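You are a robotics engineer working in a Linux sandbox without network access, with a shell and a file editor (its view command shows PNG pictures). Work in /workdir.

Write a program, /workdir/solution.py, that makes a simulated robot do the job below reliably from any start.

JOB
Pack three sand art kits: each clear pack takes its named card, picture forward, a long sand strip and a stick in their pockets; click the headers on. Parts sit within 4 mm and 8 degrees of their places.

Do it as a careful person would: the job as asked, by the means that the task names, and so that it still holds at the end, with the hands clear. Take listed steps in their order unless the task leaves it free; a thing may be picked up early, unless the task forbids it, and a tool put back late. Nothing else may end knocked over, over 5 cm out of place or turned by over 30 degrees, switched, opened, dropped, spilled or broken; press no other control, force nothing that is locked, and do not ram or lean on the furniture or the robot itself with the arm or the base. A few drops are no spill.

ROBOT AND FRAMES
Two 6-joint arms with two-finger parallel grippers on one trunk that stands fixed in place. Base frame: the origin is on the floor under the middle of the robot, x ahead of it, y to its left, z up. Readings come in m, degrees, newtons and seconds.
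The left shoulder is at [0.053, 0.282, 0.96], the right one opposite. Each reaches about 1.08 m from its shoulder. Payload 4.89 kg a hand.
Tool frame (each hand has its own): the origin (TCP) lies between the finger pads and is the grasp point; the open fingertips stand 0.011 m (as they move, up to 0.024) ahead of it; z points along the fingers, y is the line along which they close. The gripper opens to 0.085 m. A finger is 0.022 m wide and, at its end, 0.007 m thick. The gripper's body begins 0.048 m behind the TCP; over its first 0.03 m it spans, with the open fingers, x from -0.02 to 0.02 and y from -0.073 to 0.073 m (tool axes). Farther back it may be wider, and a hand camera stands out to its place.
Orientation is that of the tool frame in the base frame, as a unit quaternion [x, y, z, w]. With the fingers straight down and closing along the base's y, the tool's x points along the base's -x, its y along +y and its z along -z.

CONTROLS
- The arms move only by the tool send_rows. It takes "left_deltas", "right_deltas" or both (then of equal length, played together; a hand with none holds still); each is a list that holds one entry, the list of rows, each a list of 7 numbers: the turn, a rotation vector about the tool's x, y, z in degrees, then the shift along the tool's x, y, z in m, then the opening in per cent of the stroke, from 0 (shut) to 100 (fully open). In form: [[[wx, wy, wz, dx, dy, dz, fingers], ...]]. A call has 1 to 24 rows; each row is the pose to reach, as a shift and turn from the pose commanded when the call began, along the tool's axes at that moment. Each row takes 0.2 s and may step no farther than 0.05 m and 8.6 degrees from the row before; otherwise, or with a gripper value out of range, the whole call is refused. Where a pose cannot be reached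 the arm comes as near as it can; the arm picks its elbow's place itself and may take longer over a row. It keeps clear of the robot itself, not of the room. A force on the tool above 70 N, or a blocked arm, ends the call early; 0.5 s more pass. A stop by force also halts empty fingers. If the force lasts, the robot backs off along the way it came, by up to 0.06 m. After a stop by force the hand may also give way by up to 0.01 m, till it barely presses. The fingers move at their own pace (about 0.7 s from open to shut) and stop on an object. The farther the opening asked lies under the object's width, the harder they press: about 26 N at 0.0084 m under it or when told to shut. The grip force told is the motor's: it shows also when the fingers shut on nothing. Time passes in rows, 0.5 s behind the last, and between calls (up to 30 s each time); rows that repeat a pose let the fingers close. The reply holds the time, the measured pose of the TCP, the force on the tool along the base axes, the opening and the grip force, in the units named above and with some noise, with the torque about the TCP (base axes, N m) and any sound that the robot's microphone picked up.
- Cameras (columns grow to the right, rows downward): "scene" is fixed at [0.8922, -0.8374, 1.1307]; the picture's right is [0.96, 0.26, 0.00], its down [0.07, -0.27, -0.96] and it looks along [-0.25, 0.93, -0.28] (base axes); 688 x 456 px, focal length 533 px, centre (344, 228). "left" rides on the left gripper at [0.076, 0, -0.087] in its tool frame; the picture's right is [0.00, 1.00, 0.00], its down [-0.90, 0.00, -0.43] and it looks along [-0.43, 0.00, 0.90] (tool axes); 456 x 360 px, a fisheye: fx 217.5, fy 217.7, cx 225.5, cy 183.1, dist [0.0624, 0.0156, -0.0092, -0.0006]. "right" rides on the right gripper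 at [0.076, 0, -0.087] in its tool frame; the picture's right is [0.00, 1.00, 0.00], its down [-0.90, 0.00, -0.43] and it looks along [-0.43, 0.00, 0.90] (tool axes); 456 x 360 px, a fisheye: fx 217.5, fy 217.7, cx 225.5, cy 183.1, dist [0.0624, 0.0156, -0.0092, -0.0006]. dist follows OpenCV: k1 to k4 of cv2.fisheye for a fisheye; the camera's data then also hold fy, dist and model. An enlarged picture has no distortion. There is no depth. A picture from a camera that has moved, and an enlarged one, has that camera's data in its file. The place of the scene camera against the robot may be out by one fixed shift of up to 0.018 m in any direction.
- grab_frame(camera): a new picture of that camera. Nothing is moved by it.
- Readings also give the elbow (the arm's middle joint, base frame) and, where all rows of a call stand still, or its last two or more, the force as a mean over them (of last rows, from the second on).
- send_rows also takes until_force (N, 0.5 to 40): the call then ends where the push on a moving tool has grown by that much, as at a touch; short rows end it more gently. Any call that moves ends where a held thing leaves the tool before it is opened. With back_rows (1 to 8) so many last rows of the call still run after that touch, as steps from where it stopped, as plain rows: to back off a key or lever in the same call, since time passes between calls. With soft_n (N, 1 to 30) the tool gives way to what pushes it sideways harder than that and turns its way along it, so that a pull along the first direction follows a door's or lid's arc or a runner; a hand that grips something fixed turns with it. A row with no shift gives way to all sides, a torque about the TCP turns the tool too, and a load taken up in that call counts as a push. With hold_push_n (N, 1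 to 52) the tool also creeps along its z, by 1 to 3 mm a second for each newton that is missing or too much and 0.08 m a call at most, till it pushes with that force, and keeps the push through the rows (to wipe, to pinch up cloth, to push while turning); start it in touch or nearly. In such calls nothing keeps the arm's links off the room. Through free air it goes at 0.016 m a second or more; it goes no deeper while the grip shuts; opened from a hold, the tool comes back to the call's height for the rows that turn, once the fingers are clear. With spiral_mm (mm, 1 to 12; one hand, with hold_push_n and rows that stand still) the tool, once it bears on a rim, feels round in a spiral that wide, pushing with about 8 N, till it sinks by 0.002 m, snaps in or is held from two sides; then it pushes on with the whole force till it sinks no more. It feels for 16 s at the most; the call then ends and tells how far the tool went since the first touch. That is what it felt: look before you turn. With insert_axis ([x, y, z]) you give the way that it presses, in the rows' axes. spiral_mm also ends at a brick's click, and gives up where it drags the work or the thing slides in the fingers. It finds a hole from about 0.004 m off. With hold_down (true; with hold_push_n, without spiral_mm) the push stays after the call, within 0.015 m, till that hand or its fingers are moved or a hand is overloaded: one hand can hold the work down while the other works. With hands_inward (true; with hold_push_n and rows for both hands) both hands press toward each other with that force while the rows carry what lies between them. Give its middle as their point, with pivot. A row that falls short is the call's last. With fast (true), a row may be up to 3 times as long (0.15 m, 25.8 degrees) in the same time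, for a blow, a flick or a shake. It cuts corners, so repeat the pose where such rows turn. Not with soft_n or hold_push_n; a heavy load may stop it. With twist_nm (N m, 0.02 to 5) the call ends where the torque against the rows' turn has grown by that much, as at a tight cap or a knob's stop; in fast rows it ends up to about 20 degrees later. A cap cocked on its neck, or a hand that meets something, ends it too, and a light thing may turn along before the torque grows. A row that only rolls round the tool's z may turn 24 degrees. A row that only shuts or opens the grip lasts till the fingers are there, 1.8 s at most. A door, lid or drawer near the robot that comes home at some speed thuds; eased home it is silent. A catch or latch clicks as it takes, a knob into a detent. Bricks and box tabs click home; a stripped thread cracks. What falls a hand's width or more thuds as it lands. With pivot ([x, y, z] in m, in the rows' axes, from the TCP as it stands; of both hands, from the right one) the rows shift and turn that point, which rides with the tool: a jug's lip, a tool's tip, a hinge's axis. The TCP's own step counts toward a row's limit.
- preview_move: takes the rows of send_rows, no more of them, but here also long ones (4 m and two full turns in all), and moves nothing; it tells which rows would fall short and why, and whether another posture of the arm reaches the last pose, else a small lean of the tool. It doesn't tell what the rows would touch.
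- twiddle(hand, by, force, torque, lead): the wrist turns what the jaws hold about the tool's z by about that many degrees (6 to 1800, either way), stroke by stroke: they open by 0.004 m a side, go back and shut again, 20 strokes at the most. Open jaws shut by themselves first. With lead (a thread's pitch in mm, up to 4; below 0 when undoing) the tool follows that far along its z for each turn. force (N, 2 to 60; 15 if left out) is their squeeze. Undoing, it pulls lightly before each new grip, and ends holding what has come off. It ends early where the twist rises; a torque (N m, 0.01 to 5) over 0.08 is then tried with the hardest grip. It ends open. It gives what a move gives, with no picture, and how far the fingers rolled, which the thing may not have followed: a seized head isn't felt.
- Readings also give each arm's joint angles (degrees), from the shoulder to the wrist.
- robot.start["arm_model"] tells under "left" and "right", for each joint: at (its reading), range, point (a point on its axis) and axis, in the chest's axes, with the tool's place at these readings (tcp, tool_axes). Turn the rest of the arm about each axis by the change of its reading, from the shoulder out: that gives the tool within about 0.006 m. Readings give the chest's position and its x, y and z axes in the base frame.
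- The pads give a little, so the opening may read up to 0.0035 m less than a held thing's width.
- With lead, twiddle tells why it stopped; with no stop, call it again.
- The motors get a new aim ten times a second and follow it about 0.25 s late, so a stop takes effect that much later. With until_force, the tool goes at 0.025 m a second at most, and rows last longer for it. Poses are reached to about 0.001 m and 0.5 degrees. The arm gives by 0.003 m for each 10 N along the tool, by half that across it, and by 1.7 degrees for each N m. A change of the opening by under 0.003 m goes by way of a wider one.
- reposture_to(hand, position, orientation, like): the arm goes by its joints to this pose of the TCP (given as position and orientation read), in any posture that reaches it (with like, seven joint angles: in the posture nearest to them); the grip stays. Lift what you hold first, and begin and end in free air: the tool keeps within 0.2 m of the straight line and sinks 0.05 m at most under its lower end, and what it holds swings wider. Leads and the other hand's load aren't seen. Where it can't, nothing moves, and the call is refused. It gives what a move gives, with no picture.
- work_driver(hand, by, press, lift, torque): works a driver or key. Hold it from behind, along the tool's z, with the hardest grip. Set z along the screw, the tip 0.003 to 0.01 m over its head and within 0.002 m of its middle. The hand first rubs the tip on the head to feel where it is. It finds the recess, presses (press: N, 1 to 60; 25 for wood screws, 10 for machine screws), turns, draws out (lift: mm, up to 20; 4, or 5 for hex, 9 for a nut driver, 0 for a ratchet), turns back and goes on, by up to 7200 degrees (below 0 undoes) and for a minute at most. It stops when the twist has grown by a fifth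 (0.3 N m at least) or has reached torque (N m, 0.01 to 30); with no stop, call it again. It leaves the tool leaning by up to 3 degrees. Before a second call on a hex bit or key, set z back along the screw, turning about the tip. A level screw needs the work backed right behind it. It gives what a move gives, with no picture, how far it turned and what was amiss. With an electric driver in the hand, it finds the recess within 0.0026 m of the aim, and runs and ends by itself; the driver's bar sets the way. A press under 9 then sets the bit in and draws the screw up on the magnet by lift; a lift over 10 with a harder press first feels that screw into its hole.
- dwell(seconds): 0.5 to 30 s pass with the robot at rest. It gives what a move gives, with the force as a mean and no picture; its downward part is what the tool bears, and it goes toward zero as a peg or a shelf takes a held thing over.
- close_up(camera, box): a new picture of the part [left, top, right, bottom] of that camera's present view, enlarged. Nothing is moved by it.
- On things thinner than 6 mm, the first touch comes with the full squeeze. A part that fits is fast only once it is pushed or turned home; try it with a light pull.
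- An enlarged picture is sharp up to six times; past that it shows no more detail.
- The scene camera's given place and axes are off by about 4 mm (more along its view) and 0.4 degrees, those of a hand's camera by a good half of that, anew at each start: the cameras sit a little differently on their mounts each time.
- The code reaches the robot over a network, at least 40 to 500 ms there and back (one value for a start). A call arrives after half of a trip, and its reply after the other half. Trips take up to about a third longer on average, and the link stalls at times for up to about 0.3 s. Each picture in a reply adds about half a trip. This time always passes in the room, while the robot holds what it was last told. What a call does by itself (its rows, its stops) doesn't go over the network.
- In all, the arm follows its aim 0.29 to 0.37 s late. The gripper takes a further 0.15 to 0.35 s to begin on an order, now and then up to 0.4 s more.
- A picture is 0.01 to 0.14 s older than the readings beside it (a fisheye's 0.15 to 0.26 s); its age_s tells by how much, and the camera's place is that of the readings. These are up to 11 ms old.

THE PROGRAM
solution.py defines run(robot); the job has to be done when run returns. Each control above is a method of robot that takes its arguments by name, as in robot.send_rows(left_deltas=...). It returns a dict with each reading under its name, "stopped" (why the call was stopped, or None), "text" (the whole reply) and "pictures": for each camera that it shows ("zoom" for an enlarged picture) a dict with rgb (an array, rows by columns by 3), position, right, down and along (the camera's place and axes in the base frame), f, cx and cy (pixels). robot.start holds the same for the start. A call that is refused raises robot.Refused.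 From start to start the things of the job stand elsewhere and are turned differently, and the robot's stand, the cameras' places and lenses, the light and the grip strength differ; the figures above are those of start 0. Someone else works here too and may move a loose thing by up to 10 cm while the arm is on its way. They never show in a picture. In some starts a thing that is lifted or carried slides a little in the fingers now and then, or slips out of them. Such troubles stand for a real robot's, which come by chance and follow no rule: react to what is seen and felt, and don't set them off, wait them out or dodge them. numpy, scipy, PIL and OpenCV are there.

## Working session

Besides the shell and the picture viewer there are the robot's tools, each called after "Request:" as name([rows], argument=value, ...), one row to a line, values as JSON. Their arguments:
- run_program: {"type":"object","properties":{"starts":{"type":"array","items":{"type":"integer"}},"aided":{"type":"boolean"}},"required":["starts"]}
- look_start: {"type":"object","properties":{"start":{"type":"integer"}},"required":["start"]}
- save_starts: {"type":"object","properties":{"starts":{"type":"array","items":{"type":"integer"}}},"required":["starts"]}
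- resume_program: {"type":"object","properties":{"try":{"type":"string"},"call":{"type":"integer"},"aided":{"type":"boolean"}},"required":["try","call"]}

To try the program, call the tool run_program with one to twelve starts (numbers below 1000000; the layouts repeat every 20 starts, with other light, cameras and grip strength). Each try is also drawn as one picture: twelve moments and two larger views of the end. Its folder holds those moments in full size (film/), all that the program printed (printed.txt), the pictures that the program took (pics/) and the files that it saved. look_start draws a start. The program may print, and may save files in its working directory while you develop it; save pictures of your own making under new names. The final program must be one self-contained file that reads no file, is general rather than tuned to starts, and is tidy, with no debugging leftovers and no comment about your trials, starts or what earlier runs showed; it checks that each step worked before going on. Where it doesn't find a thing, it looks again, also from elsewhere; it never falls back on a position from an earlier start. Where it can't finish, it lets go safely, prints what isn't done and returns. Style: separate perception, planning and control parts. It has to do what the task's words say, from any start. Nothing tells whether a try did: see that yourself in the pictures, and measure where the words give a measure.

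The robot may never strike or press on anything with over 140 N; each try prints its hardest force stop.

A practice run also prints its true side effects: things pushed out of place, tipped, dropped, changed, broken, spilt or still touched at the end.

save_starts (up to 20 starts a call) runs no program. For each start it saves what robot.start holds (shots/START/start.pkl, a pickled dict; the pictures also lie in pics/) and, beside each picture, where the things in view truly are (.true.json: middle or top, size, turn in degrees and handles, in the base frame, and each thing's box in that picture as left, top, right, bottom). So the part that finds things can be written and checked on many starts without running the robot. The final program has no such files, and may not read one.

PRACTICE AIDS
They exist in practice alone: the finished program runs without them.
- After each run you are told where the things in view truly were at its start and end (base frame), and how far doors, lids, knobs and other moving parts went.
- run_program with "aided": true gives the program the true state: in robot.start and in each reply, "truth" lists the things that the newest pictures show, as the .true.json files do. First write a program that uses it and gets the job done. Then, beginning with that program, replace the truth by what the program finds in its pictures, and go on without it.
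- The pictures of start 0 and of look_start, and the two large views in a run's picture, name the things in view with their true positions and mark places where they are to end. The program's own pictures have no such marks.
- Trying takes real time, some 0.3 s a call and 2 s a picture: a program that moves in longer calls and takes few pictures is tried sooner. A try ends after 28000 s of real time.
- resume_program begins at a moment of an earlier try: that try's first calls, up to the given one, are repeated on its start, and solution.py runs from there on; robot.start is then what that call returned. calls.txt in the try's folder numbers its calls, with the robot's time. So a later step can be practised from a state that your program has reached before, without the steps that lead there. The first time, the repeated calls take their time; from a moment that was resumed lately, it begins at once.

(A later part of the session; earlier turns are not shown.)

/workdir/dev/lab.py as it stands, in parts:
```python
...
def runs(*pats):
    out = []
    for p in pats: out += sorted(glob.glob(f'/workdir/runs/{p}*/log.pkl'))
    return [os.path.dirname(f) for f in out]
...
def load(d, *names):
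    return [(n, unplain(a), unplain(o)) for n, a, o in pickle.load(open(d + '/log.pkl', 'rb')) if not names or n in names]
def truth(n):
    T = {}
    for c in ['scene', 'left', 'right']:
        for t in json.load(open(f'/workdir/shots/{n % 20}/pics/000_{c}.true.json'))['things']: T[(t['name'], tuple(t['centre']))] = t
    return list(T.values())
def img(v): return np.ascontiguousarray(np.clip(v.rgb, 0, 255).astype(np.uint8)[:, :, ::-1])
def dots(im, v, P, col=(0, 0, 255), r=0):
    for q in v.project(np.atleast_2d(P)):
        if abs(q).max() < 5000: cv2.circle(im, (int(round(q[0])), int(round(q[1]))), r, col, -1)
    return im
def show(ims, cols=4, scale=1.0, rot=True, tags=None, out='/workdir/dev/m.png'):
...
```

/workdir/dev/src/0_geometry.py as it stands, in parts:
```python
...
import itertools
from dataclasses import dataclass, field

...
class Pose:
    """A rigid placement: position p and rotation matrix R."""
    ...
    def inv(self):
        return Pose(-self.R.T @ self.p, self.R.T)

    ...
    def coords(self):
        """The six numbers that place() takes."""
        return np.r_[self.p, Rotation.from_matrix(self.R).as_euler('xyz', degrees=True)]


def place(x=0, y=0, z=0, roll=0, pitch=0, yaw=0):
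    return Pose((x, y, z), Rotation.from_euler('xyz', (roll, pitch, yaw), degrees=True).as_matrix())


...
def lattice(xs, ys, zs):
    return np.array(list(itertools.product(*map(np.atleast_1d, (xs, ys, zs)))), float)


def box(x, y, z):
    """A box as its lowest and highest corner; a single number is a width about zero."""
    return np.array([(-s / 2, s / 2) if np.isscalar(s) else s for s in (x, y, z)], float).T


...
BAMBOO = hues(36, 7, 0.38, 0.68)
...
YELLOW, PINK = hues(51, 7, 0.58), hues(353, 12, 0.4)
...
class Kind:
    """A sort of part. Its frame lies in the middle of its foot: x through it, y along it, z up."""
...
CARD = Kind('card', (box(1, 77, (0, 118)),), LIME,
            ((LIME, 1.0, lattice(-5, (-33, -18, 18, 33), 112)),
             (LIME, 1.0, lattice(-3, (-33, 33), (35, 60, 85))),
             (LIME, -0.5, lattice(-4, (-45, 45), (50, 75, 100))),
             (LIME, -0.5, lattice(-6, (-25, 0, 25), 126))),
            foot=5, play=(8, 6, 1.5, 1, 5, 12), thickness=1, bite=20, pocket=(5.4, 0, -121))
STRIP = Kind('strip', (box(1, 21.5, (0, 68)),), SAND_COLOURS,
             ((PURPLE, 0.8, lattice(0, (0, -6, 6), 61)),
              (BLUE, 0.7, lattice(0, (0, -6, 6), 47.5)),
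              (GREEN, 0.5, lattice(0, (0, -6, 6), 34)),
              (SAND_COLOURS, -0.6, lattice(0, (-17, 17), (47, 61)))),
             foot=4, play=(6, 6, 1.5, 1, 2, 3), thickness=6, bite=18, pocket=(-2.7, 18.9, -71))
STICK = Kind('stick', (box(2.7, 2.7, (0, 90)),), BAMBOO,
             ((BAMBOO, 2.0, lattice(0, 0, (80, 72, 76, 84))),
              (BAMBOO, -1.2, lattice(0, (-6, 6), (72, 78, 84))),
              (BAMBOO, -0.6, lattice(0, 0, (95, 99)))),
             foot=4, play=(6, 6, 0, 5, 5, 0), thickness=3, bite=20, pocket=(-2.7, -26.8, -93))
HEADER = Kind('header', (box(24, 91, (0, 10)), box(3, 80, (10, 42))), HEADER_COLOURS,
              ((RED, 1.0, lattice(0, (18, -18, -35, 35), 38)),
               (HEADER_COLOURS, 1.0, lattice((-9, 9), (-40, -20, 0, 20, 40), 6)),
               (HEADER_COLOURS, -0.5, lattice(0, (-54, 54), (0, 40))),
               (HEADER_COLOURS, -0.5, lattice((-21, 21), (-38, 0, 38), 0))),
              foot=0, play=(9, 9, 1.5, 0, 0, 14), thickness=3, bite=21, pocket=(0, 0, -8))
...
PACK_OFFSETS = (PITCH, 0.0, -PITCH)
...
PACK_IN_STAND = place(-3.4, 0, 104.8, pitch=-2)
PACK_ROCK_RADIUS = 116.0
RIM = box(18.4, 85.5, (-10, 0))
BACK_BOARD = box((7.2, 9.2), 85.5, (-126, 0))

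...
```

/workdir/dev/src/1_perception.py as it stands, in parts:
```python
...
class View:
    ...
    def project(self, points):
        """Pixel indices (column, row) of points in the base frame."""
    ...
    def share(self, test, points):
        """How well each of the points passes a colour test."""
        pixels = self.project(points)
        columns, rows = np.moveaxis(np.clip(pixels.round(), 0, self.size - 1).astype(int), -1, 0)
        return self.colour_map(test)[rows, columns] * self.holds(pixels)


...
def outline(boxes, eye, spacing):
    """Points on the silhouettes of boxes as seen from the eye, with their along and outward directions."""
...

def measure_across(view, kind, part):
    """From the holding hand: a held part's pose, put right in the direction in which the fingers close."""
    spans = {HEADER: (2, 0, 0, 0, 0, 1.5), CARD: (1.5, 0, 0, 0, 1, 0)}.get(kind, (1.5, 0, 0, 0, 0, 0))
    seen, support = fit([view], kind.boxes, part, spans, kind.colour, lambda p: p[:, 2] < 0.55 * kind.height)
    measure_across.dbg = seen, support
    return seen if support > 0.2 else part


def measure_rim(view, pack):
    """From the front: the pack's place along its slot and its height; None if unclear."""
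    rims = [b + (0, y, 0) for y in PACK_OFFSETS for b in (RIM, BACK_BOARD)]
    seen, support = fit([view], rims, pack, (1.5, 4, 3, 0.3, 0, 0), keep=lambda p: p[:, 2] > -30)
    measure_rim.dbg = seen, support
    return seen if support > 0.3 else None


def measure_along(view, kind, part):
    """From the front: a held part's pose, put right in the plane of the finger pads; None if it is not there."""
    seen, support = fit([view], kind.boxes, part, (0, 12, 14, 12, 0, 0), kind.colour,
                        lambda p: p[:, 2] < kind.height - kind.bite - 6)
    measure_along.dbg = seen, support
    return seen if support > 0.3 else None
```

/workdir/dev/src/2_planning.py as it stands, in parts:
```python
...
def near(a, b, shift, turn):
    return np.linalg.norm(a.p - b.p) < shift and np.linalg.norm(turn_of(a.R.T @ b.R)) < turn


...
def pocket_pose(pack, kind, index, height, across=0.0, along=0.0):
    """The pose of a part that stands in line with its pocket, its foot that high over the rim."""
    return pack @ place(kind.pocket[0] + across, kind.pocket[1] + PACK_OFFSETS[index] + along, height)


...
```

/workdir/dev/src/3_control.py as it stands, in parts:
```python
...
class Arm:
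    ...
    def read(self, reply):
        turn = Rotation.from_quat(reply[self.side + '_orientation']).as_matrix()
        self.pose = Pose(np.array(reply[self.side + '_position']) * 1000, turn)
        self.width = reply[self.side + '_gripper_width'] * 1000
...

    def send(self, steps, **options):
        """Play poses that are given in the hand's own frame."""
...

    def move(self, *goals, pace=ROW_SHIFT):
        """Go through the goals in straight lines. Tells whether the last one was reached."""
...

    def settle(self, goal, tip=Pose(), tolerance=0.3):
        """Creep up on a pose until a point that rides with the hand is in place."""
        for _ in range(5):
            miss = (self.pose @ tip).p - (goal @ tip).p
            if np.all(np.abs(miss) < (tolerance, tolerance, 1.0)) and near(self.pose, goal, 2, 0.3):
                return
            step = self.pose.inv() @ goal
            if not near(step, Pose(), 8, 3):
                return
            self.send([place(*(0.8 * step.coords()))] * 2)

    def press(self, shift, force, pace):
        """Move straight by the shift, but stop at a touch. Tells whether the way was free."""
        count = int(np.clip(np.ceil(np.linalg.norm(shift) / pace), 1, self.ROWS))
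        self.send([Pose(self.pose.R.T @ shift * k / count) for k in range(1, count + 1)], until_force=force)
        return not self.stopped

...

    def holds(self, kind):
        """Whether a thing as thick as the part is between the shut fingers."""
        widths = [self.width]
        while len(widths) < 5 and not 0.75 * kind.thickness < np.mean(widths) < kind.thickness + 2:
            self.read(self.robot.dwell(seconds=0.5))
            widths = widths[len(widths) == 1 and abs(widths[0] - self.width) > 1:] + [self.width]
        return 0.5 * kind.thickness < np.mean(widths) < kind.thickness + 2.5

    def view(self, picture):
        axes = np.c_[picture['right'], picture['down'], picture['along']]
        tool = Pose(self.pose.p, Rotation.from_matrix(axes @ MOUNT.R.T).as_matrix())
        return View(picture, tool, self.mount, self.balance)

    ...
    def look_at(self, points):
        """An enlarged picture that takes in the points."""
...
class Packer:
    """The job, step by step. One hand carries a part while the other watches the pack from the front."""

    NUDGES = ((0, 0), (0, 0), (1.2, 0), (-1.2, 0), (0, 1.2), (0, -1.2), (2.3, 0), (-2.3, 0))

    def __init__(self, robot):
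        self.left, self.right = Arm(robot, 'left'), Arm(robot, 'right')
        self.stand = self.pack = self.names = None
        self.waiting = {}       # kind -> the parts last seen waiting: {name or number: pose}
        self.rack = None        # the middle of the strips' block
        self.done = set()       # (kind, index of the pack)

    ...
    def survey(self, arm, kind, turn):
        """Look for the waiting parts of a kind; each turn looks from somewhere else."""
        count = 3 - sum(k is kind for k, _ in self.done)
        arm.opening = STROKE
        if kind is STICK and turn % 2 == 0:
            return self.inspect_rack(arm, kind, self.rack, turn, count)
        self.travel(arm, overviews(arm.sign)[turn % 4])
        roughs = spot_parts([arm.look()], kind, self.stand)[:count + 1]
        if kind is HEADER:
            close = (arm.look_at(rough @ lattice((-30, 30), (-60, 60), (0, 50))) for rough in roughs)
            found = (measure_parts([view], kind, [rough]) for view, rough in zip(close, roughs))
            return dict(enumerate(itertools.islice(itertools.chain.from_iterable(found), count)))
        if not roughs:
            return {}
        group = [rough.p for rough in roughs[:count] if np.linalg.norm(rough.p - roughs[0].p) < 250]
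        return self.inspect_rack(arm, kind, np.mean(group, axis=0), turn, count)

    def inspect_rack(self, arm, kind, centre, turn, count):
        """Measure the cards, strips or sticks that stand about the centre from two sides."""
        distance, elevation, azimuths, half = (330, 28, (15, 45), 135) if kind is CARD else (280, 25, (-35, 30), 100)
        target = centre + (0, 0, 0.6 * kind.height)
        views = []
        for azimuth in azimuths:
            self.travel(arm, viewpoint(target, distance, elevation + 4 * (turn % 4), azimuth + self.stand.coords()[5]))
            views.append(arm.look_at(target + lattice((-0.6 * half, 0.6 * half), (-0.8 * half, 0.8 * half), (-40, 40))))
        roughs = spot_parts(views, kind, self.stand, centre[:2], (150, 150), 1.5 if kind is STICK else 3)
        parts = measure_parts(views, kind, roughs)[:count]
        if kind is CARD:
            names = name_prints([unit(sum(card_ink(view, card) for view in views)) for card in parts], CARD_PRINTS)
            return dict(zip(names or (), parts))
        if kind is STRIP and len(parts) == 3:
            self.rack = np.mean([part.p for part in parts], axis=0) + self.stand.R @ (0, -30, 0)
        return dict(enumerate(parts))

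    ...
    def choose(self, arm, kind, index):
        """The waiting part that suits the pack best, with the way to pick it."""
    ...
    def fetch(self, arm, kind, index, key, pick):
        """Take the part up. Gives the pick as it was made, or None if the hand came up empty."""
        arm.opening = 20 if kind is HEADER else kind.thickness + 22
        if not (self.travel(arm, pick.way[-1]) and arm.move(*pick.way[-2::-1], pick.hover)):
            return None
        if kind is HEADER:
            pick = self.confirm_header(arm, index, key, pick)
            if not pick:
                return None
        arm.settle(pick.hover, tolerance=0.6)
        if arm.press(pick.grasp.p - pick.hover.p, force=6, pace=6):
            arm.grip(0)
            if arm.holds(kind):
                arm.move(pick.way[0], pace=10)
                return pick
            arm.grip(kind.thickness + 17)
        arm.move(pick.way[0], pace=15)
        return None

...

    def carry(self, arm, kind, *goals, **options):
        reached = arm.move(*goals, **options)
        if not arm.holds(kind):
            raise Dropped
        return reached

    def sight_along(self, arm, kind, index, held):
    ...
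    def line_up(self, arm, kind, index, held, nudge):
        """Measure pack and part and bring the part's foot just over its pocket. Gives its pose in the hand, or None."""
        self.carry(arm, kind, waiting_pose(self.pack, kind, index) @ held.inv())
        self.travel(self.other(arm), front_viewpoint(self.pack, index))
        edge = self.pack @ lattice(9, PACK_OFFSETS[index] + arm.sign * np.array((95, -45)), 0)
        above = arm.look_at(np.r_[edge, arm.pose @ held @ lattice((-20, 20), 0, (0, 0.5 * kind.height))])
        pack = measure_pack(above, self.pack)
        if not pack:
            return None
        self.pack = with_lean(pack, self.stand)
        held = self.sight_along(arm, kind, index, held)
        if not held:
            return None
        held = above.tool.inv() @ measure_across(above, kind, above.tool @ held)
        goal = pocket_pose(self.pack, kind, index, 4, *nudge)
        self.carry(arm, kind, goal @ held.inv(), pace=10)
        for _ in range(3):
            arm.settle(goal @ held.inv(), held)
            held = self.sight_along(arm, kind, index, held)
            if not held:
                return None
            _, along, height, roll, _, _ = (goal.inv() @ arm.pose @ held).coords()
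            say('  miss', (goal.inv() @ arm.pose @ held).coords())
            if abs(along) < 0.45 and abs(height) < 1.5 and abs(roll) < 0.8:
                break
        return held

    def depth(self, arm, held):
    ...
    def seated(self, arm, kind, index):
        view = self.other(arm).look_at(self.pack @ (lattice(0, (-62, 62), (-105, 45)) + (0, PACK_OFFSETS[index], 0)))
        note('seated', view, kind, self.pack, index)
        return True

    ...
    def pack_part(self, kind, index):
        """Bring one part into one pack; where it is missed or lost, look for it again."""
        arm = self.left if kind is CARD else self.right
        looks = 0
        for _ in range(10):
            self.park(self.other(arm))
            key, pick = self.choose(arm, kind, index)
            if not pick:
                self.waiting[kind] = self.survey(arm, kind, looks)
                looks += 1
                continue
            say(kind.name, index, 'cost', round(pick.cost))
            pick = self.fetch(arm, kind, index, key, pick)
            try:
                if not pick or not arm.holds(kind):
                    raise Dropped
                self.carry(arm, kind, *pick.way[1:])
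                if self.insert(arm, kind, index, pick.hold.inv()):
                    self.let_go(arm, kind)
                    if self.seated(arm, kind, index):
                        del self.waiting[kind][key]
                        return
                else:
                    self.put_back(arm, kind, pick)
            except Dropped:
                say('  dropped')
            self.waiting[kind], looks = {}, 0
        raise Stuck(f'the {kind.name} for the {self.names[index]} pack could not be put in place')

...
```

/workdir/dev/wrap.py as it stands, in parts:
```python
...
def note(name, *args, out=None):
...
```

View /workdir/dev/m.png

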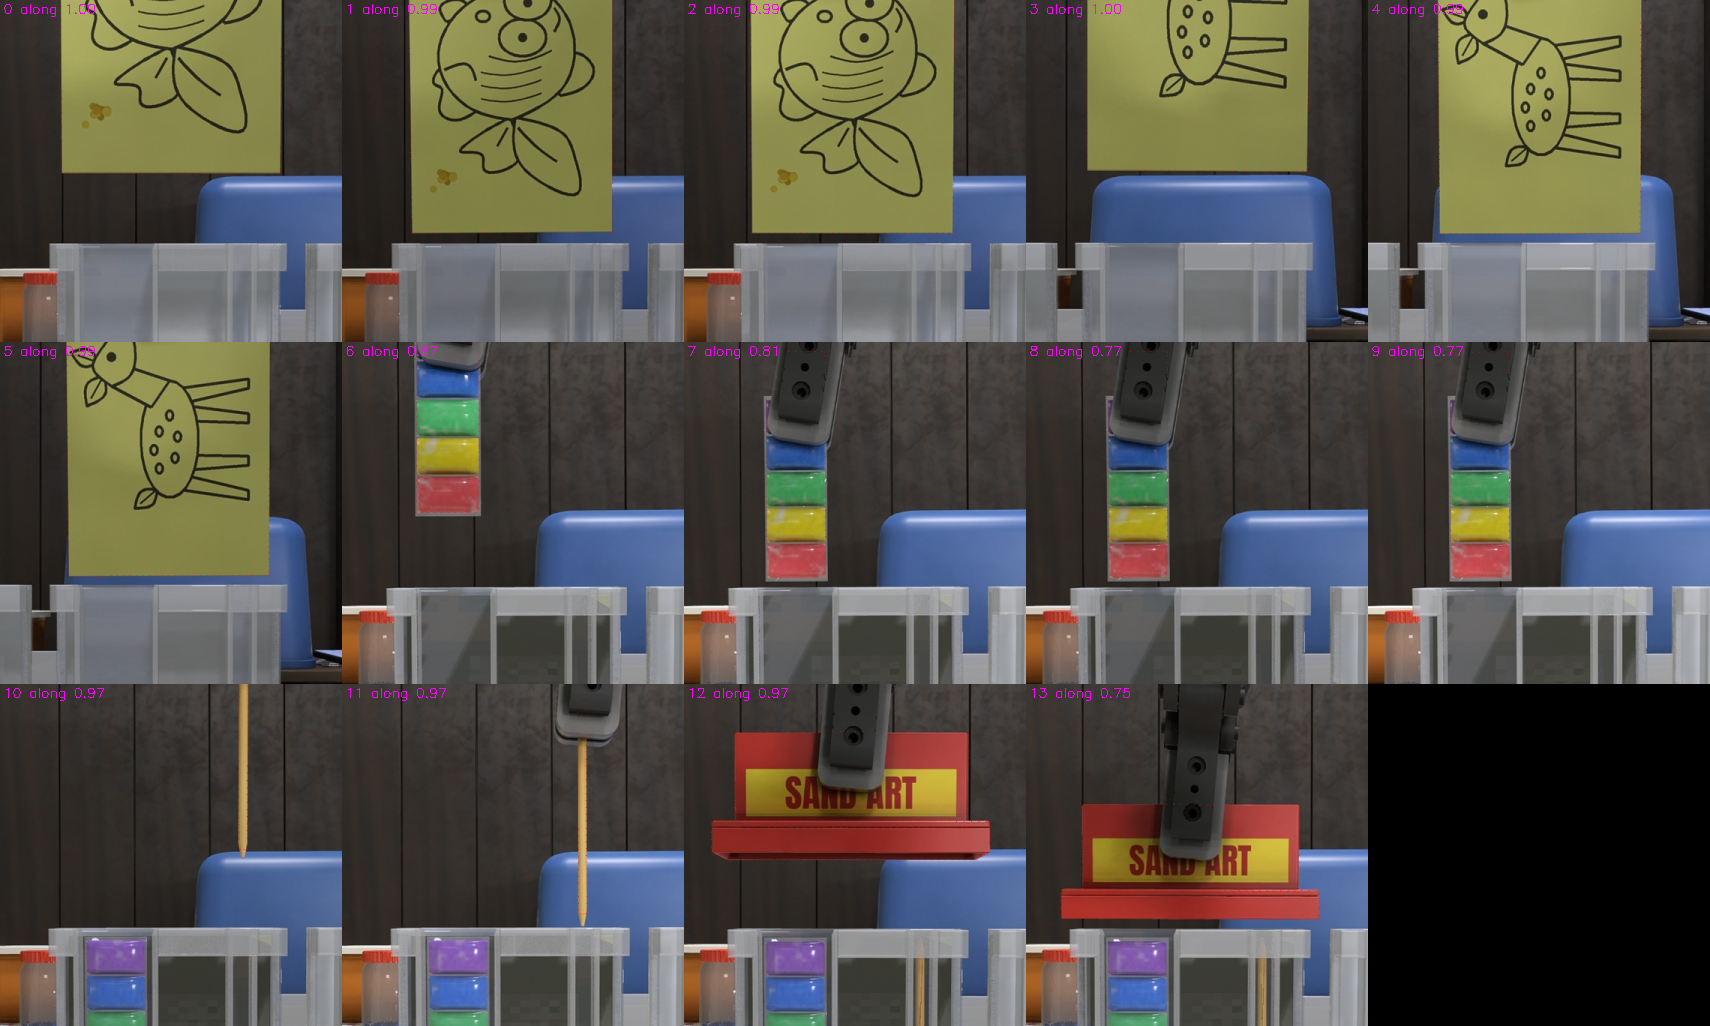

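```bash
cd /workdir/dev; cat > t1.py <<'E'
exec(open('/workdir/dev/lab.py').read())
from PIL import Image
ims=[];tags=[]
for n in range(20):
    J=json.load(open(f'/workdir/shots/{n}/pics/000_scene.true.json'))['things']
    cam=json.load(open(f'/workdir/shots/{n}/pics/000_scene.json'))
    im=cv2.imread(f'/workdir/shots/{n}/pics/000_scene.png')
    for t in J:
        if 'header' in t['name']:
            turn=[v for k,v in t.items() if 'turn' in k or 'yaw' in k][0]
            d=np.array(cam['position'][:2])-t['centre'][:2]
            rel=(np.degrees(np.arctan2(d[1],d[0]))-turn)%360
            l,tp,r,b=t['box']
            if min(abs(rel-90),abs(rel-270))<30 and np.linalg.norm(d)<0.75:
                ims.append(cv2.resize(im[max(tp-3,0):b+3,max(l-3,0):r+3],(200,130),interpolation=cv2.INTER_CUBIC)); tags.append(f'{n} {rel:.0f}')
print(len(ims)); show(ims[:12],6,1,rot=False,tags=tags)
E
python3 t1.py
```

```text
7
```

View /workdir/dev/m.png

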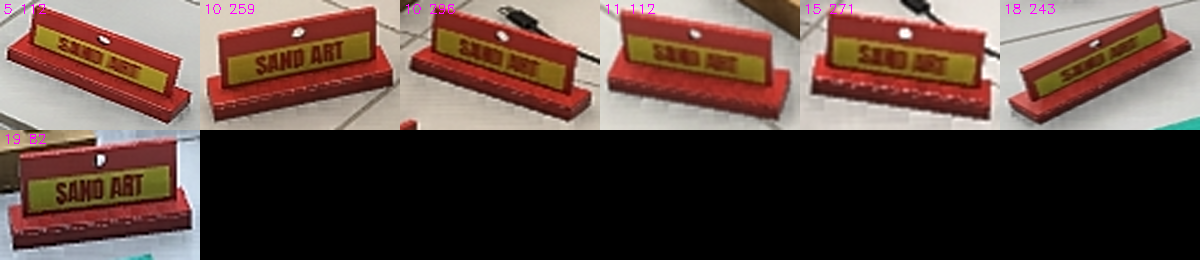

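```bash
cd /workdir/dev; python3 - <<'E'
import re
def sub(f, a, b, n=1):
    s=open(f).read(); assert s.count(a)>=1, (f,a); s=s.replace(a,b) if n==0 else s.replace(a,b,n); open(f,'w').write(s)
G,P,L,C=['src/'+x for x in ('0_geometry.py','1_perception.py','2_planning.py','3_control.py')]
sub(G,'from dataclasses import dataclass, field','from dataclasses import dataclass')
sub(G,'RIM = box(18.4, 85.5, (-10, 0))\nBACK_BOARD = box((7.2, 9.2), 85.5, (-126, 0))','RIM = box(18.4, 86, (-10, 0))\nBACK_BOARD = box((7.2, 9.2), 84, (-126, 0))')
s=open(P).read(); s=re.sub(r'    measure_\w+\.dbg = seen, support\n','',s); open(P,'w').write(s)
s=open(P).read(); i=s.index('def measure_across'); s=s[:i]+'''def measure_across(view, kind, part):
    """From the holding hand: a held part's pose, put right in the direction in which the fingers close."""
    spans = {HEADER: (2, 0, 0, 0, 0, 1.5), CARD: (1.5, 0, 0, 0, 1, 0)}.get(kind, (1.5, 0, 0, 0, 0, 0))
    boxes = (STRIP_PILLOWS,) if kind is STRIP else kind.boxes
    seen, support = fit([view], boxes, part, spans, kind.colour, lambda p: p[:, 2] < 0.55 * kind.height)
    return seen if support > 0.2 else part


def measure_rim(view, pack):
    """From the front: the pack's place along its slot and its height; None if unclear."""
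    rims = [b + (0, y, 0) for y in PACK_OFFSETS for b in (RIM, BACK_BOARD)]
    seen, support = fit([view], rims, pack, (1.5, 4, 3, 0.3, 0, 0), keep=lambda p: p[:, 2] > -30)
    return seen if support > 0.3 else None


def measure_along(view, kind, part):
    """From the front: a held part's pose, put right in the plane of the finger pads; None if it is not there."""
    seen, support = fit([view], kind.boxes, part, (0, 12, 14, 12, 0, 0), kind.colour,
                        lambda p: p[:, 2] < kind.height - kind.bite - 6)
    if support < 0.3:
        return None
    if kind in (STRIP, STICK):      # their outlines tell little of their height: see where the foot's colour ends
        heights = np.arange(-38, 38, 0.25)
        shares = view.share(PINK if kind is STRIP else BAMBOO, seen @ lattice(0, 0, heights))
        rise = np.correlate(shares, np.repeat((-1, 1), 32)) / 32
        seen = seen @ place(z=heights[32 + np.argmax(rise)] - 0.9) if rise.max() > 0.3 else None
    return seen
'''; open(P,'w').write(s)
sub(G,"STICK = Kind(","STRIP_PILLOWS = box(5.2, 18, (1, 67))\nSTICK = Kind(")

s=open(C).read()
i=s.index('    def settle('); j=s.index('    def press(')
s=s[:i]+'''    def settle(self, goal, tip):
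        """Creep up on a pose until a point that rides with the hand is in place.

        The joints move in small jumps, so each further try is content with a little less.
        """
        if not near(self.pose, goal, 4, 1.5) and not self.move(goal, pace=10):
            return
        for tolerance in np.linspace(0.3, 0.8, 7):
            miss = (self.pose @ tip).p - (goal @ tip).p
            if np.all(np.abs(miss) < (tolerance, tolerance, 1.0)) and near(self.pose, goal, 2.5, 0.4):
                return
            self.send([place(*(0.8 * (self.pose.inv() @ goal).coords()))] * 2)
            if self.stopped:
                return

'''+s[j:]
i=s.index('    def holds('); j=s.index('    def view(')
s=s[:i]+'''    def holds(self, kind):
        """Whether a thing as thick as the part is between the shut fingers."""
        width, least, most = self.width, 0.5 * kind.thickness, kind.thickness + 2.5
        if not least + 0.4 < width < most:
            width = np.median([self.wait() for _ in range(3)])
        return least < width < most

    def wait(self):
        self.read(self.robot.dwell(seconds=0.5))
        return self.width

'''+s[j:]
s=s.replace("        arm.settle(pick.hover, tolerance=0.6)\n        if arm.press(pick.grasp.p - pick.hover.p, force=6, pace=6):","        if arm.press(pick.grasp.p - arm.pose.p, force=6, pace=6):")
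s=re.sub(r" +say\(.*\n","",s)
s=s.replace("goal = pocket_pose(self.pack, kind, index, 4, *nudge)\n        self.carry(arm, kind, goal @ held.inv(), pace=10)\n","goal = pocket_pose(self.pack, kind, index, 3, *nudge)\n")
s=s.replace("""            arm.settle(goal @ held.inv(), held)
            held = self.sight_along""","""            arm.settle(goal @ held.inv(), held)
            self.check_hold(arm, kind)
            held = self.sight_along""")
s=s.replace("if abs(along) < 0.45 and","if abs(along) < 0.7 and")
s=s.replace("""    def carry(self, arm, kind, *goals, **options):
        reached = arm.move(*goals, **options)
        if not arm.holds(kind):
            raise Dropped
        return reached
""","""    def check_hold(self, arm, kind):
        if not arm.holds(kind):
            raise Dropped

    def carry(self, arm, kind, *goals, **options):
        arm.move(*goals, **options)
        self.check_hold(arm, kind)
""")
s=s.replace("""        if not arm.holds(kind):
            raise Dropped
        return snapped if kind is HEADER else free""","""        self.check_hold(arm, kind)
        return snapped if kind is HEADER else free""")
s=s.replace("NUDGES = ((0, 0), (0, 0), (1.2, 0), (-1.2, 0), (0, 1.2), (0, -1.2), (2.3, 0), (-2.3, 0))","NUDGES = ((0, 0), (0, 0), (-1, 0), (1, 0), (0, 1.2), (0, -1.2), (-2, 0), (1.6, 0))")
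s=s.replace("""        note('seated', view, kind, self.pack, index)
""","""        above = arm.look_at(self.pack @ (lattice((-15, 15), (-48, 48), 0) + (0, PACK_OFFSETS[index], 0)))
        note('seated', view, above, kind, self.pack, index)
""")
s=s.replace("""            except Dropped:
            self.waiting""","""            except Dropped:
                pass
            self.waiting""")
s=s.replace("if kind is STICK and turn % 2 == 0:","if kind is STICK and self.rack is not None and turn % 2 == 0:")
s=s.replace("if kind is STRIP and len(parts) == 3:","if kind is STRIP and parts and count == 3:")
open(C,'w').write(s)
E
cat > spy.py <<'E'
SPY = ['camera_mount', 'spot_stand', 'measure_stand', 'spot_parts', 'measure_parts', 'measure_pack', 'measure_across', 'measure_rim', 'measure_along', 'name_prints', 'pocket_state']
SAID = []
CLOCK = [0, 0]
def say(*a):
    SAID.append(f'{CLOCK[0]:.0f} ' + ' '.join(str(np.round(x, 1)) if isinstance(x, (np.ndarray, float)) else str(x) for x in a))
    open('said.txt', 'w').write('\n'.join(SAID) + '\n')
def after(cls, name):
    def deco(hook):
        f = getattr(cls, name)
        def g(self, *a, **k):
            out = f(self, *a, **k)
            hook(self, out, *a, **k)
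            return out
        setattr(cls, name, g)
    return deco
@after(Arm, 'read')
def _(self, out, reply):
    CLOCK[0] = reply['clock']
    extra = [l for l in reply['text'].split('\n') if l.strip() and not l.startswith(('left_', 'right_', 'left joints', 'right joints', 'chest', 'clock'))]
    if extra and reply['clock']: say('    !', self.side, self.pose.p, self.width, ' | '.join(extra)[:130])
@after(Arm, 'move')
def _(self, ok, *g, **k):
    if not ok: say('    short', self.side, self.pose.coords(), g[-1].coords())
@after(Arm, 'grip')
def _(self, out, o):
    if o == 0: say('  grip', self.width, self.force)
@after(Packer, 'choose')
def _(self, out, arm, kind, index):
    say('choose', kind.name, index, out[1] and round(out[1].cost), out[1] and self.waiting[kind][out[0]].coords())
@after(Packer, 'survey')
def _(self, out, arm, kind, turn):
    say('survey', kind.name, turn, {k: np.round(v.coords()[[0, 1, 5]]).tolist() for k, v in out.items()})
@after(Packer, 'line_up')
def _(self, held, arm, kind, index, old, nudge):
    say('  lined', nudge, held and (pocket_pose(self.pack, kind, index, 0).inv() @ arm.pose @ held).coords(), 'slid', held and (old.inv() @ held).coords(), 'pack', (self.stand.inv() @ self.pack).coords()[[0, 5]])
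@after(Packer, 'sink')
def _(self, out, arm, kind, held, depth, force, pace):
    say('  sink', float(depth), float(self.depth(arm, held)), arm.force, out, 'x', (self.pack.inv() @ arm.pose @ held).p[0] - kind.pocket[0])
@after(Packer, 'fetch')
def _(self, out, *a):
    if not out: say('  FETCH FAILED')
@after(Packer, 'put_back')
def _(self, out, *a):
    say('  PUT BACK')
@after(Arm, 'holds')
def _(self, out, kind):
    if not out: say('  NOT HELD', kind.name, self.pose.p, self.width)
E
cat > ov.py <<'E'
exec(open('/workdir/dev/lab.py').read())
_fit=fit; LAST=[]
def fit(views,boxes,*a,**k):
    r=_fit(views,boxes,*a,**k); LAST[:]=[boxes,*r]; return r
def overlay(name,a):
    v=a[0]; im=img(v); out=globals()[name](*a); boxes,p,q=LAST; p=out or p
    dots(im,v,p@outline(boxes,p.inv()@v.camera.p,2.5)[0],(0,0,255) if len(a)<3 or a[1] is not HEADER else (255,255,0))
    return im,(a[-1].inv()@p).coords(),q
if __name__=='__main__':
    ims=[];tags=[]
    for d in runs(sys.argv[1]):
        for n,a,o in load(d,*sys.argv[2].split(',')):
            im,c,q=overlay(n,a); print(len(ims),n,c,round(q,2)); ims.append(im); tags.append(f'{len(ims)-1} {n[8:]} {q:.2f}')
    sel=[int(x) for x in sys.argv[5:]] or range(len(ims))
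    show([ims[i] for i in sel],int(sys.argv[3]),float(sys.argv[4]),tags=[tags[i] for i in sel])
E
python3 ov.py 013 measure_along 5 0.75 | tail -8; python3 ov.py 013 measure_rim 5 0.75 | head -5; python3 ov.py 013 measure_across 3 1.0
```

```text
6 measure_along [ 0.    0.23 -0.17  0.38  0.    0.  ] 0.87
7 measure_along [ 0.    0.12 -1.15  0.18  0.    0.  ] 0.81
8 measure_along [  0.     0.09 -14.41   0.06   0.     0.  ] 0.77
9 measure_along [  0.    -0.07 -14.52  -0.06   0.     0.  ] 0.77
10 measure_along [-0.    0.67  0.74  0.6   0.    0.  ] 0.97
11 measure_along [ 0.   -0.17 -3.42  0.03  0.   -0.  ] 0.97
12 measure_along [-0.   -1.35 -1.63  0.22  0.    0.  ] 0.97
13 measure_along [ 0.   -0.13  0.3  -0.1   0.    0.  ] 0.75
0 measure_rim [-1.1   1.85  0.47 -0.18  0.    0.  ] 0.85
1 measure_rim [-1.03  1.76  0.52 -0.19  0.    0.  ] 0.85
2 measure_rim [-1.04  1.74  0.5  -0.19  0.    0.  ] 0.82
3 measure_rim [-1.16 -0.89  0.06 -0.16  0.    0.  ] 0.84
4 measure_rim [-0.32 -0.71  0.08 -0.16  0.    0.  ] 0.8
0 measure_across [-0.34  0.   -0.   -0.    0.13  0.  ] 0.96
1 measure_across [-0.27 -0.   -0.    0.    0.21 -0.  ] 0.94
2 measure_across [ 0.5 -0.   0.   0.   0.   0. ] 0.46
3 measure_across [ 0.37 -0.    0.    0.    0.    0.  ] 0.69
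4 measure_across [ 0.3  -0.    0.    0.    0.   -0.15] 0.6
```

View /workdir/dev/m.png

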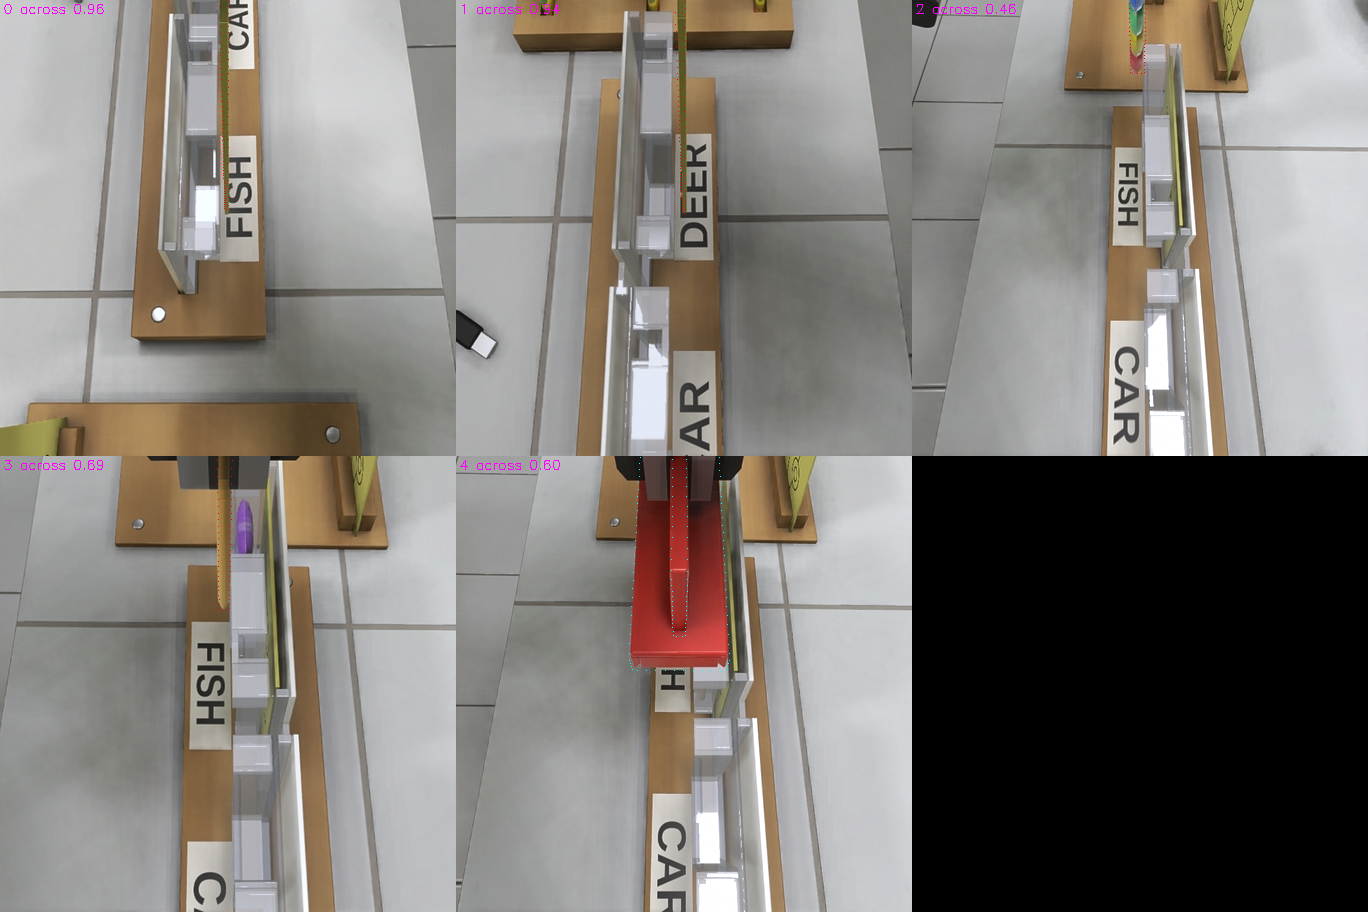

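```bash
cd /workdir/dev; cat > feas.py <<'E'
exec(open('/workdir/dev/lab.py').read())
import time
class A: sign=-1
def scene(n):
    T=truth(n); card=[t for t in T if t['name']=='car card'][0]
    c=np.array(card['centre'])*1000
    pk=Packer.__new__(Packer); pk.stand=place(c[0]-59+0.0,c[1]-227,787); pk.pack=pk.stand@PACK_IN_STAND; pk.done=set(); pk.names=['fish','car','deer']
    H=[place(t['centre'][0]*1000,t['centre'][1]*1000,760,yaw=[v for k,v in t.items() if 'turn' in k][0]+90) for t in T if 'header' in t['name']]
    return pk,H,c
def solve(pk,H):
    pk.waiting={HEADER:dict(enumerate(H))}; pk.done=set(); out=[]
    for i in range(3):
        k,p=pk.choose(A,HEADER,i)
        if not p: out.append(None); continue
        out.append(round(p.cost)); del pk.waiting[HEADER][k]; pk.done.add((HEADER,i))
    return out
if __name__=='__main__':
  for n in range(20):
    pk,H,c=scene(n); t=time.time(); print(n,pk.stand.p[:2],solve(pk,H),round(time.time()-t,1))
E
python3 feas.py; grep -A12 '"red header"' ../shots/1/pics/000_scene.true.json | head -5; python3 -c "
exec(open('/workdir/dev/lab.py').read())
for n,a,o in load(runs('013')[0],'measure_stand','measure_parts'): print(n,[p.coords() for p in o] if isinstance(o,list) else o.coords())" | cut -c1-250
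```

```text
{"time_s": 0.0, "things": [{"name": "fish card", "centre": [0.709, 0.42, 0.824], "size": [0.077, 0.001, 0.118], "yaw": -90.0, "tilt": 3, "foot_top_z": [0.765, 0.883], "box": [479, 174, 494, 229]}, {"name": "car card", "centre": [0.765, 0.342, 0.824], "size": [0.077, 0.001, 0.118], "yaw": -90.0, "tilt": 3, "foot_top_z": [0.765, 0.883], "box": [490, 183, 506, 243]}, {"name": "deer card", "centre": [0.653, 0.498, 0.824], "size": [0.077, 0.001, 0.118], "yaw": -90.0, "tilt": 3, "foot_top_z": [0.765, 0.883], "box": [471, 166, 485, 217]}, {"name": "long sand strip", "centre": [0.652, -0.095, 0.798], "size": [0.023, 0.006, 0.068], "yaw": -90.0, "tilt": 0, "foot_top_z": [0.764, 0.832], "box": [330, 255, 339, 286]}, {"name": "long bamboo stick", "centre": [0.654, -0.139, 0.809], "size": [0.003, 0.003, 0.09], "yaw": -90.0, "tilt": 3, "foot_top_z": [0.764, 0.854], "box": [318, 253, 320, 292]}, {"name": "long sand strip", "centre": [0.712, -0.095, 0.798], "size": [0.023, 0.006, 0.068], "yaw": -90.0, "tilt": 0, "foot_top_z": [0.764, 0.832], "box": [359, 263, 368, 296]}, {"name": "long bamboo stick", "centre": [0.714, -0.139, 0.809], "size": [0.003, 0.003, 0.09], "yaw": -90.0, "tilt": 3, "foot_top_z": [0.764, 0.854], "box": [347, 262, 350, 303]}, {"name": "long sand strip", "centre": [0.772, -0.095, 0.798], "size": [0.023, 0.006, 0.068], "yaw": -90.0, "tilt": 0, "foot_top_z": [0.764, 0.832], "box": [391, 273, 400, 306]}, {"name": "long bamboo stick", "centre": [0.774, -0.139, 0.809], "size": [0.003, 0.003, 0.09], "yaw": -90.0, "tilt": 3, "foot_top_z": [0.764, 0.854], "box": [379, 271, 383, 314]}, {"name": "red header", "centre": [0.709, -0.244, 0.781], "size": [0.091, 0.024, 0.042], "yaw": -24.0, "tilt": 0, "foot_top_z": [0.76, 0.802], "box": [282, 306, 323, 361]}, {"name":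 "red header", "centre": [0.803, -0.346, 0.781], "size": [0.091, 0.024, 0.042], "yaw": -48.0, "tilt": 0, "foot_top_z": [0.76, 0.802], "box": [295, 356, 317, 432]}, {"name": "red header", "centre": [0.833, -0.208, 0.781], "size": [0.091, 0.024, 0.042], "yaw": 83.0, "tilt": 0, "foot_top_z": [0.76, 0.802], "box": [360, 323, 417, 379]}, {"name": "clear triple pack", "centre": [0.706, 0.115, 0.829], "size": [0.28, 0.018, 0.126], "yaw": -90.0, "tilt": 2, "foot_top_z": [0.766, 0.892], "box": [380, 186, 461, 278]}]}Traceback (most recent call last):
  File "/workdir/dev/feas.py", line 19, in <module>
    pk,H,c=scene(n); t=time.time(); print(n,pk.stand.p[:2],solve(pk,H),round(time.time()-t,1))
           ~~~~~^^^
  File "/workdir/dev/feas.py", line 8, in scene
    H=[place(t['centre'][0]*1000,t['centre'][1]*1000,760,yaw=[v for k,v in t.items() if 'turn' in k][0]+90) for t in T if 'header' in t['name']]
                                                             ~~~~~~~~~~~~~~~~~~~~~~~~~~~~~~~~~~~~~~~^^^
IndexError: list index out of range
Traceback (most recent call last):
  File "<string>", line 3, in <module>
    for n,a,o in load(runs('013')[0],'measure_stand','measure_parts'): print(n,[p.coords() for p in o] if isinstance(o,list) else o.coords())
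                                                                                                                                  ^^^^^^^^
AttributeError: 'NoneType' object has no attribute 'coords'
```

```bash
cd /workdir/dev; sed -i "s/yaw=\[v for k,v in t.items() if 'turn' in k\]\[0\]+90/yaw=t['yaw']+90/" feas.py; python3 feas.py; python3 -c "
exec(open('/workdir/dev/lab.py').read())
for n,a,o in load(runs('013')[0],'measure_stand','measure_parts','camera_mount','spot_stand'): print(n,[p.coords() for p in o] if isinstance(o,list) else o and o.coords())" | cut -c1-250
```

```text
0 [756. 115.] [15, 0, 0] 0.1
1 [706. 115.] [0, 0, 0] 0.1
2 [706.  15.] [0, 0, 0] 0.1
3 [656. -35.] [0, 0, 0] 0.0
4 [806.  15.] [5, 0, 20] 0.2
5 [806. -85.] [0, 5, 10] 0.1
6 [706. 115.] [0, 0, 0] 0.1
7 [806.  65.] [15, 0, 0] 0.1
8 [756.  15.] [0, 0, 0] 0.0
9 [656. -35.] [0, 0, 0] 0.0
10 [706.  65.] [0, 0, 5] 0.0
11 [706.  15.] [0, 0, 35] 1.7
12 [756. -35.] [0, 0, 0] 0.1
13 [756. -85.] [0, 0, 0] 0.1
14 [756.  15.] [0, 0, 0] 0.1
15 [806. -35.] [0, 10, 66] 5.9
16 [856.  15.] [25, 5, 0] 0.1
17 [706. 115.] [0, 0, 0] 0.0
18 [806.  65.] [15, 0, None] 5.6
19 [706.  65.] [0, 0, 0] 0.0
spot_stand [array([716., 114., 798.,   0.,   0.,   6.]), array([709., -82., 784.,   0.,   0.,   0.])]
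camera_mount [ 73.89  -0.8  -87.19 -25.5    0.    90.  ]
measure_stand None
camera_mount [ 73.93  -0.82 -86.98 -25.5    0.    90.  ]
measure_stand [707.11 114.19 786.97   0.     0.     0.11]
camera_mount [ 74.84   0.05 -83.86 -25.5    0.    90.  ]
measure_stand None
camera_mount [ 74.84   0.04 -83.89 -25.5    0.    90.  ]
measure_stand [707.13 113.84 786.95   0.     0.     0.07]
measure_parts [array([713.27, 419.64, 764.57,  -0.08,  -3.24,   0.36]), array([657.2 , 497.91, 764.14,  -0.16,  -3.19,   0.3 ]), array([769.08, 341.27, 765.14,  -0.17,  -3.07,   0.37])]
measure_parts [array([772.47, -96.05, 763.05,  -0.07,  -0.16,  -0.01]), array([712.24, -95.99, 762.97,   0.02,  -0.27,  -0.2 ]), array([651.67, -95.92, 762.95,  -0.01,   0.09,   0.27])]
measure_parts [array([ 772.37, -138.13,  764.02,    1.87,    1.84,    0.09]), array([ 652.38, -138.11,  764.02,    1.85,    1.62,    0.09]), array([ 712.1 , -137.89,  764.03,    1.99,    1.94,    0.09])]
measure_parts [array([ 835.07, -209.88,  759.41,    0.  ,    0.  ,   -7.43])]
measure_parts [array([ 804.86, -347.8 ,  759.93,    0.  ,    0.  ,   42.26])]
measure_parts []
measure_parts [array([ 802.68, -344.54,  758.55,    0.  ,    0.  ,   41.92])]
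```

```bash
cd /workdir/dev; cat > t1.py <<'E'
exec(open('/workdir/dev/lab.py').read())
ims=[]
for n,c in ((18,'scene'),(18,'right'),(15,'scene')):
    J=json.load(open(f'/workdir/shots/{n}/pics/000_{c}.true.json'))['things']
    im=cv2.imread(f'/workdir/shots/{n}/pics/000_{c}.png')
    H=[t for t in J if 'header' in t['name'] and t['centre'][1]>-0.14]
    if not H: continue
    l,t,r,b=H[0]['box']; cx,cy=(l+r)//2,(t+b)//2; s=70 if c=='scene' else 50
    ims.append(cv2.resize(im[max(cy-s,0):cy+s,max(cx-s,0):cx+s],(456,456),interpolation=cv2.INTER_CUBIC))
L=load(runs('013')[0],'measure_parts')
v=L[5][1][0][0]; r=L[5][1][2][0]; print(r.coords()); im=img(v); dots(im,v,r@outline(HEADER.boxes,r.inv()@v.camera.p,2.5)[0],(255,255,0)); ims.append(im[::-1,::-1].copy())
print(fit([v],HEADER.boxes,r,HEADER.play,HEADER.colour)[1])
show(ims,4,0.9,rot=False)
E
python3 t1.py
```

```text
[ 700.   -244.    759.96    0.      0.     70.  ]
0.3771186440677966
```

View /workdir/dev/m.png

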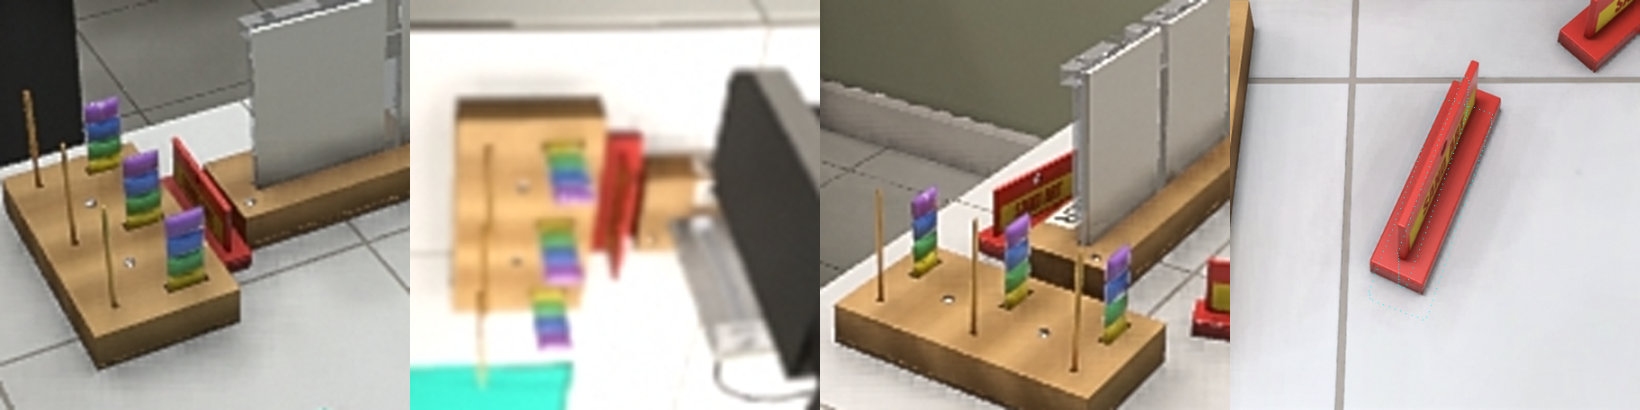

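```bash
cd /workdir/dev; cat > t1.py <<'E'
exec(open('/workdir/dev/lab.py').read())
L=load(runs('013')[0],'measure_parts')
V=L[1][1][0]+L[2][1][0]; c=Pose(np.mean([p.p for p in L[1][2]],0)*(1,1,0)+(0,0,760))
B=box(180,(-70,25),(0,24))
ims=[]
for v in V[:2]:
    im=img(v); dots(im,v,c@outline([B],c.inv()@v.camera.p,2.5)[0],(255,0,0)); ims.append(im)
v=load(runs('013')[0],'spot_parts')[2][1][0][0]; im=img(v); dots(im,v,c@outline([B],c.inv()@v.camera.p,4)[0],(255,0,0))
v=load(runs('013')[0],'spot_parts')[-1][1][0][0]; im=img(v); dots(im,v,c@outline([B],c.inv()@v.camera.p,6)[0],(255,0,0))
st=place(707,114,787); dots(im,v,st@outline([box((-29, 34), 322, (-27, 0))],st.inv()@v.camera.p,6)[0],(255,0,0))
q=v.project(c.p).astype(int); ims.append(cv2.resize(im[q[1]-76:q[1]+76,q[0]-50:q[0]+102],None,fx=3,fy=3,interpolation=cv2.INTER_CUBIC))
show(ims,3,1.1)
E
python3 t1.py
```

```text
(no output)
```

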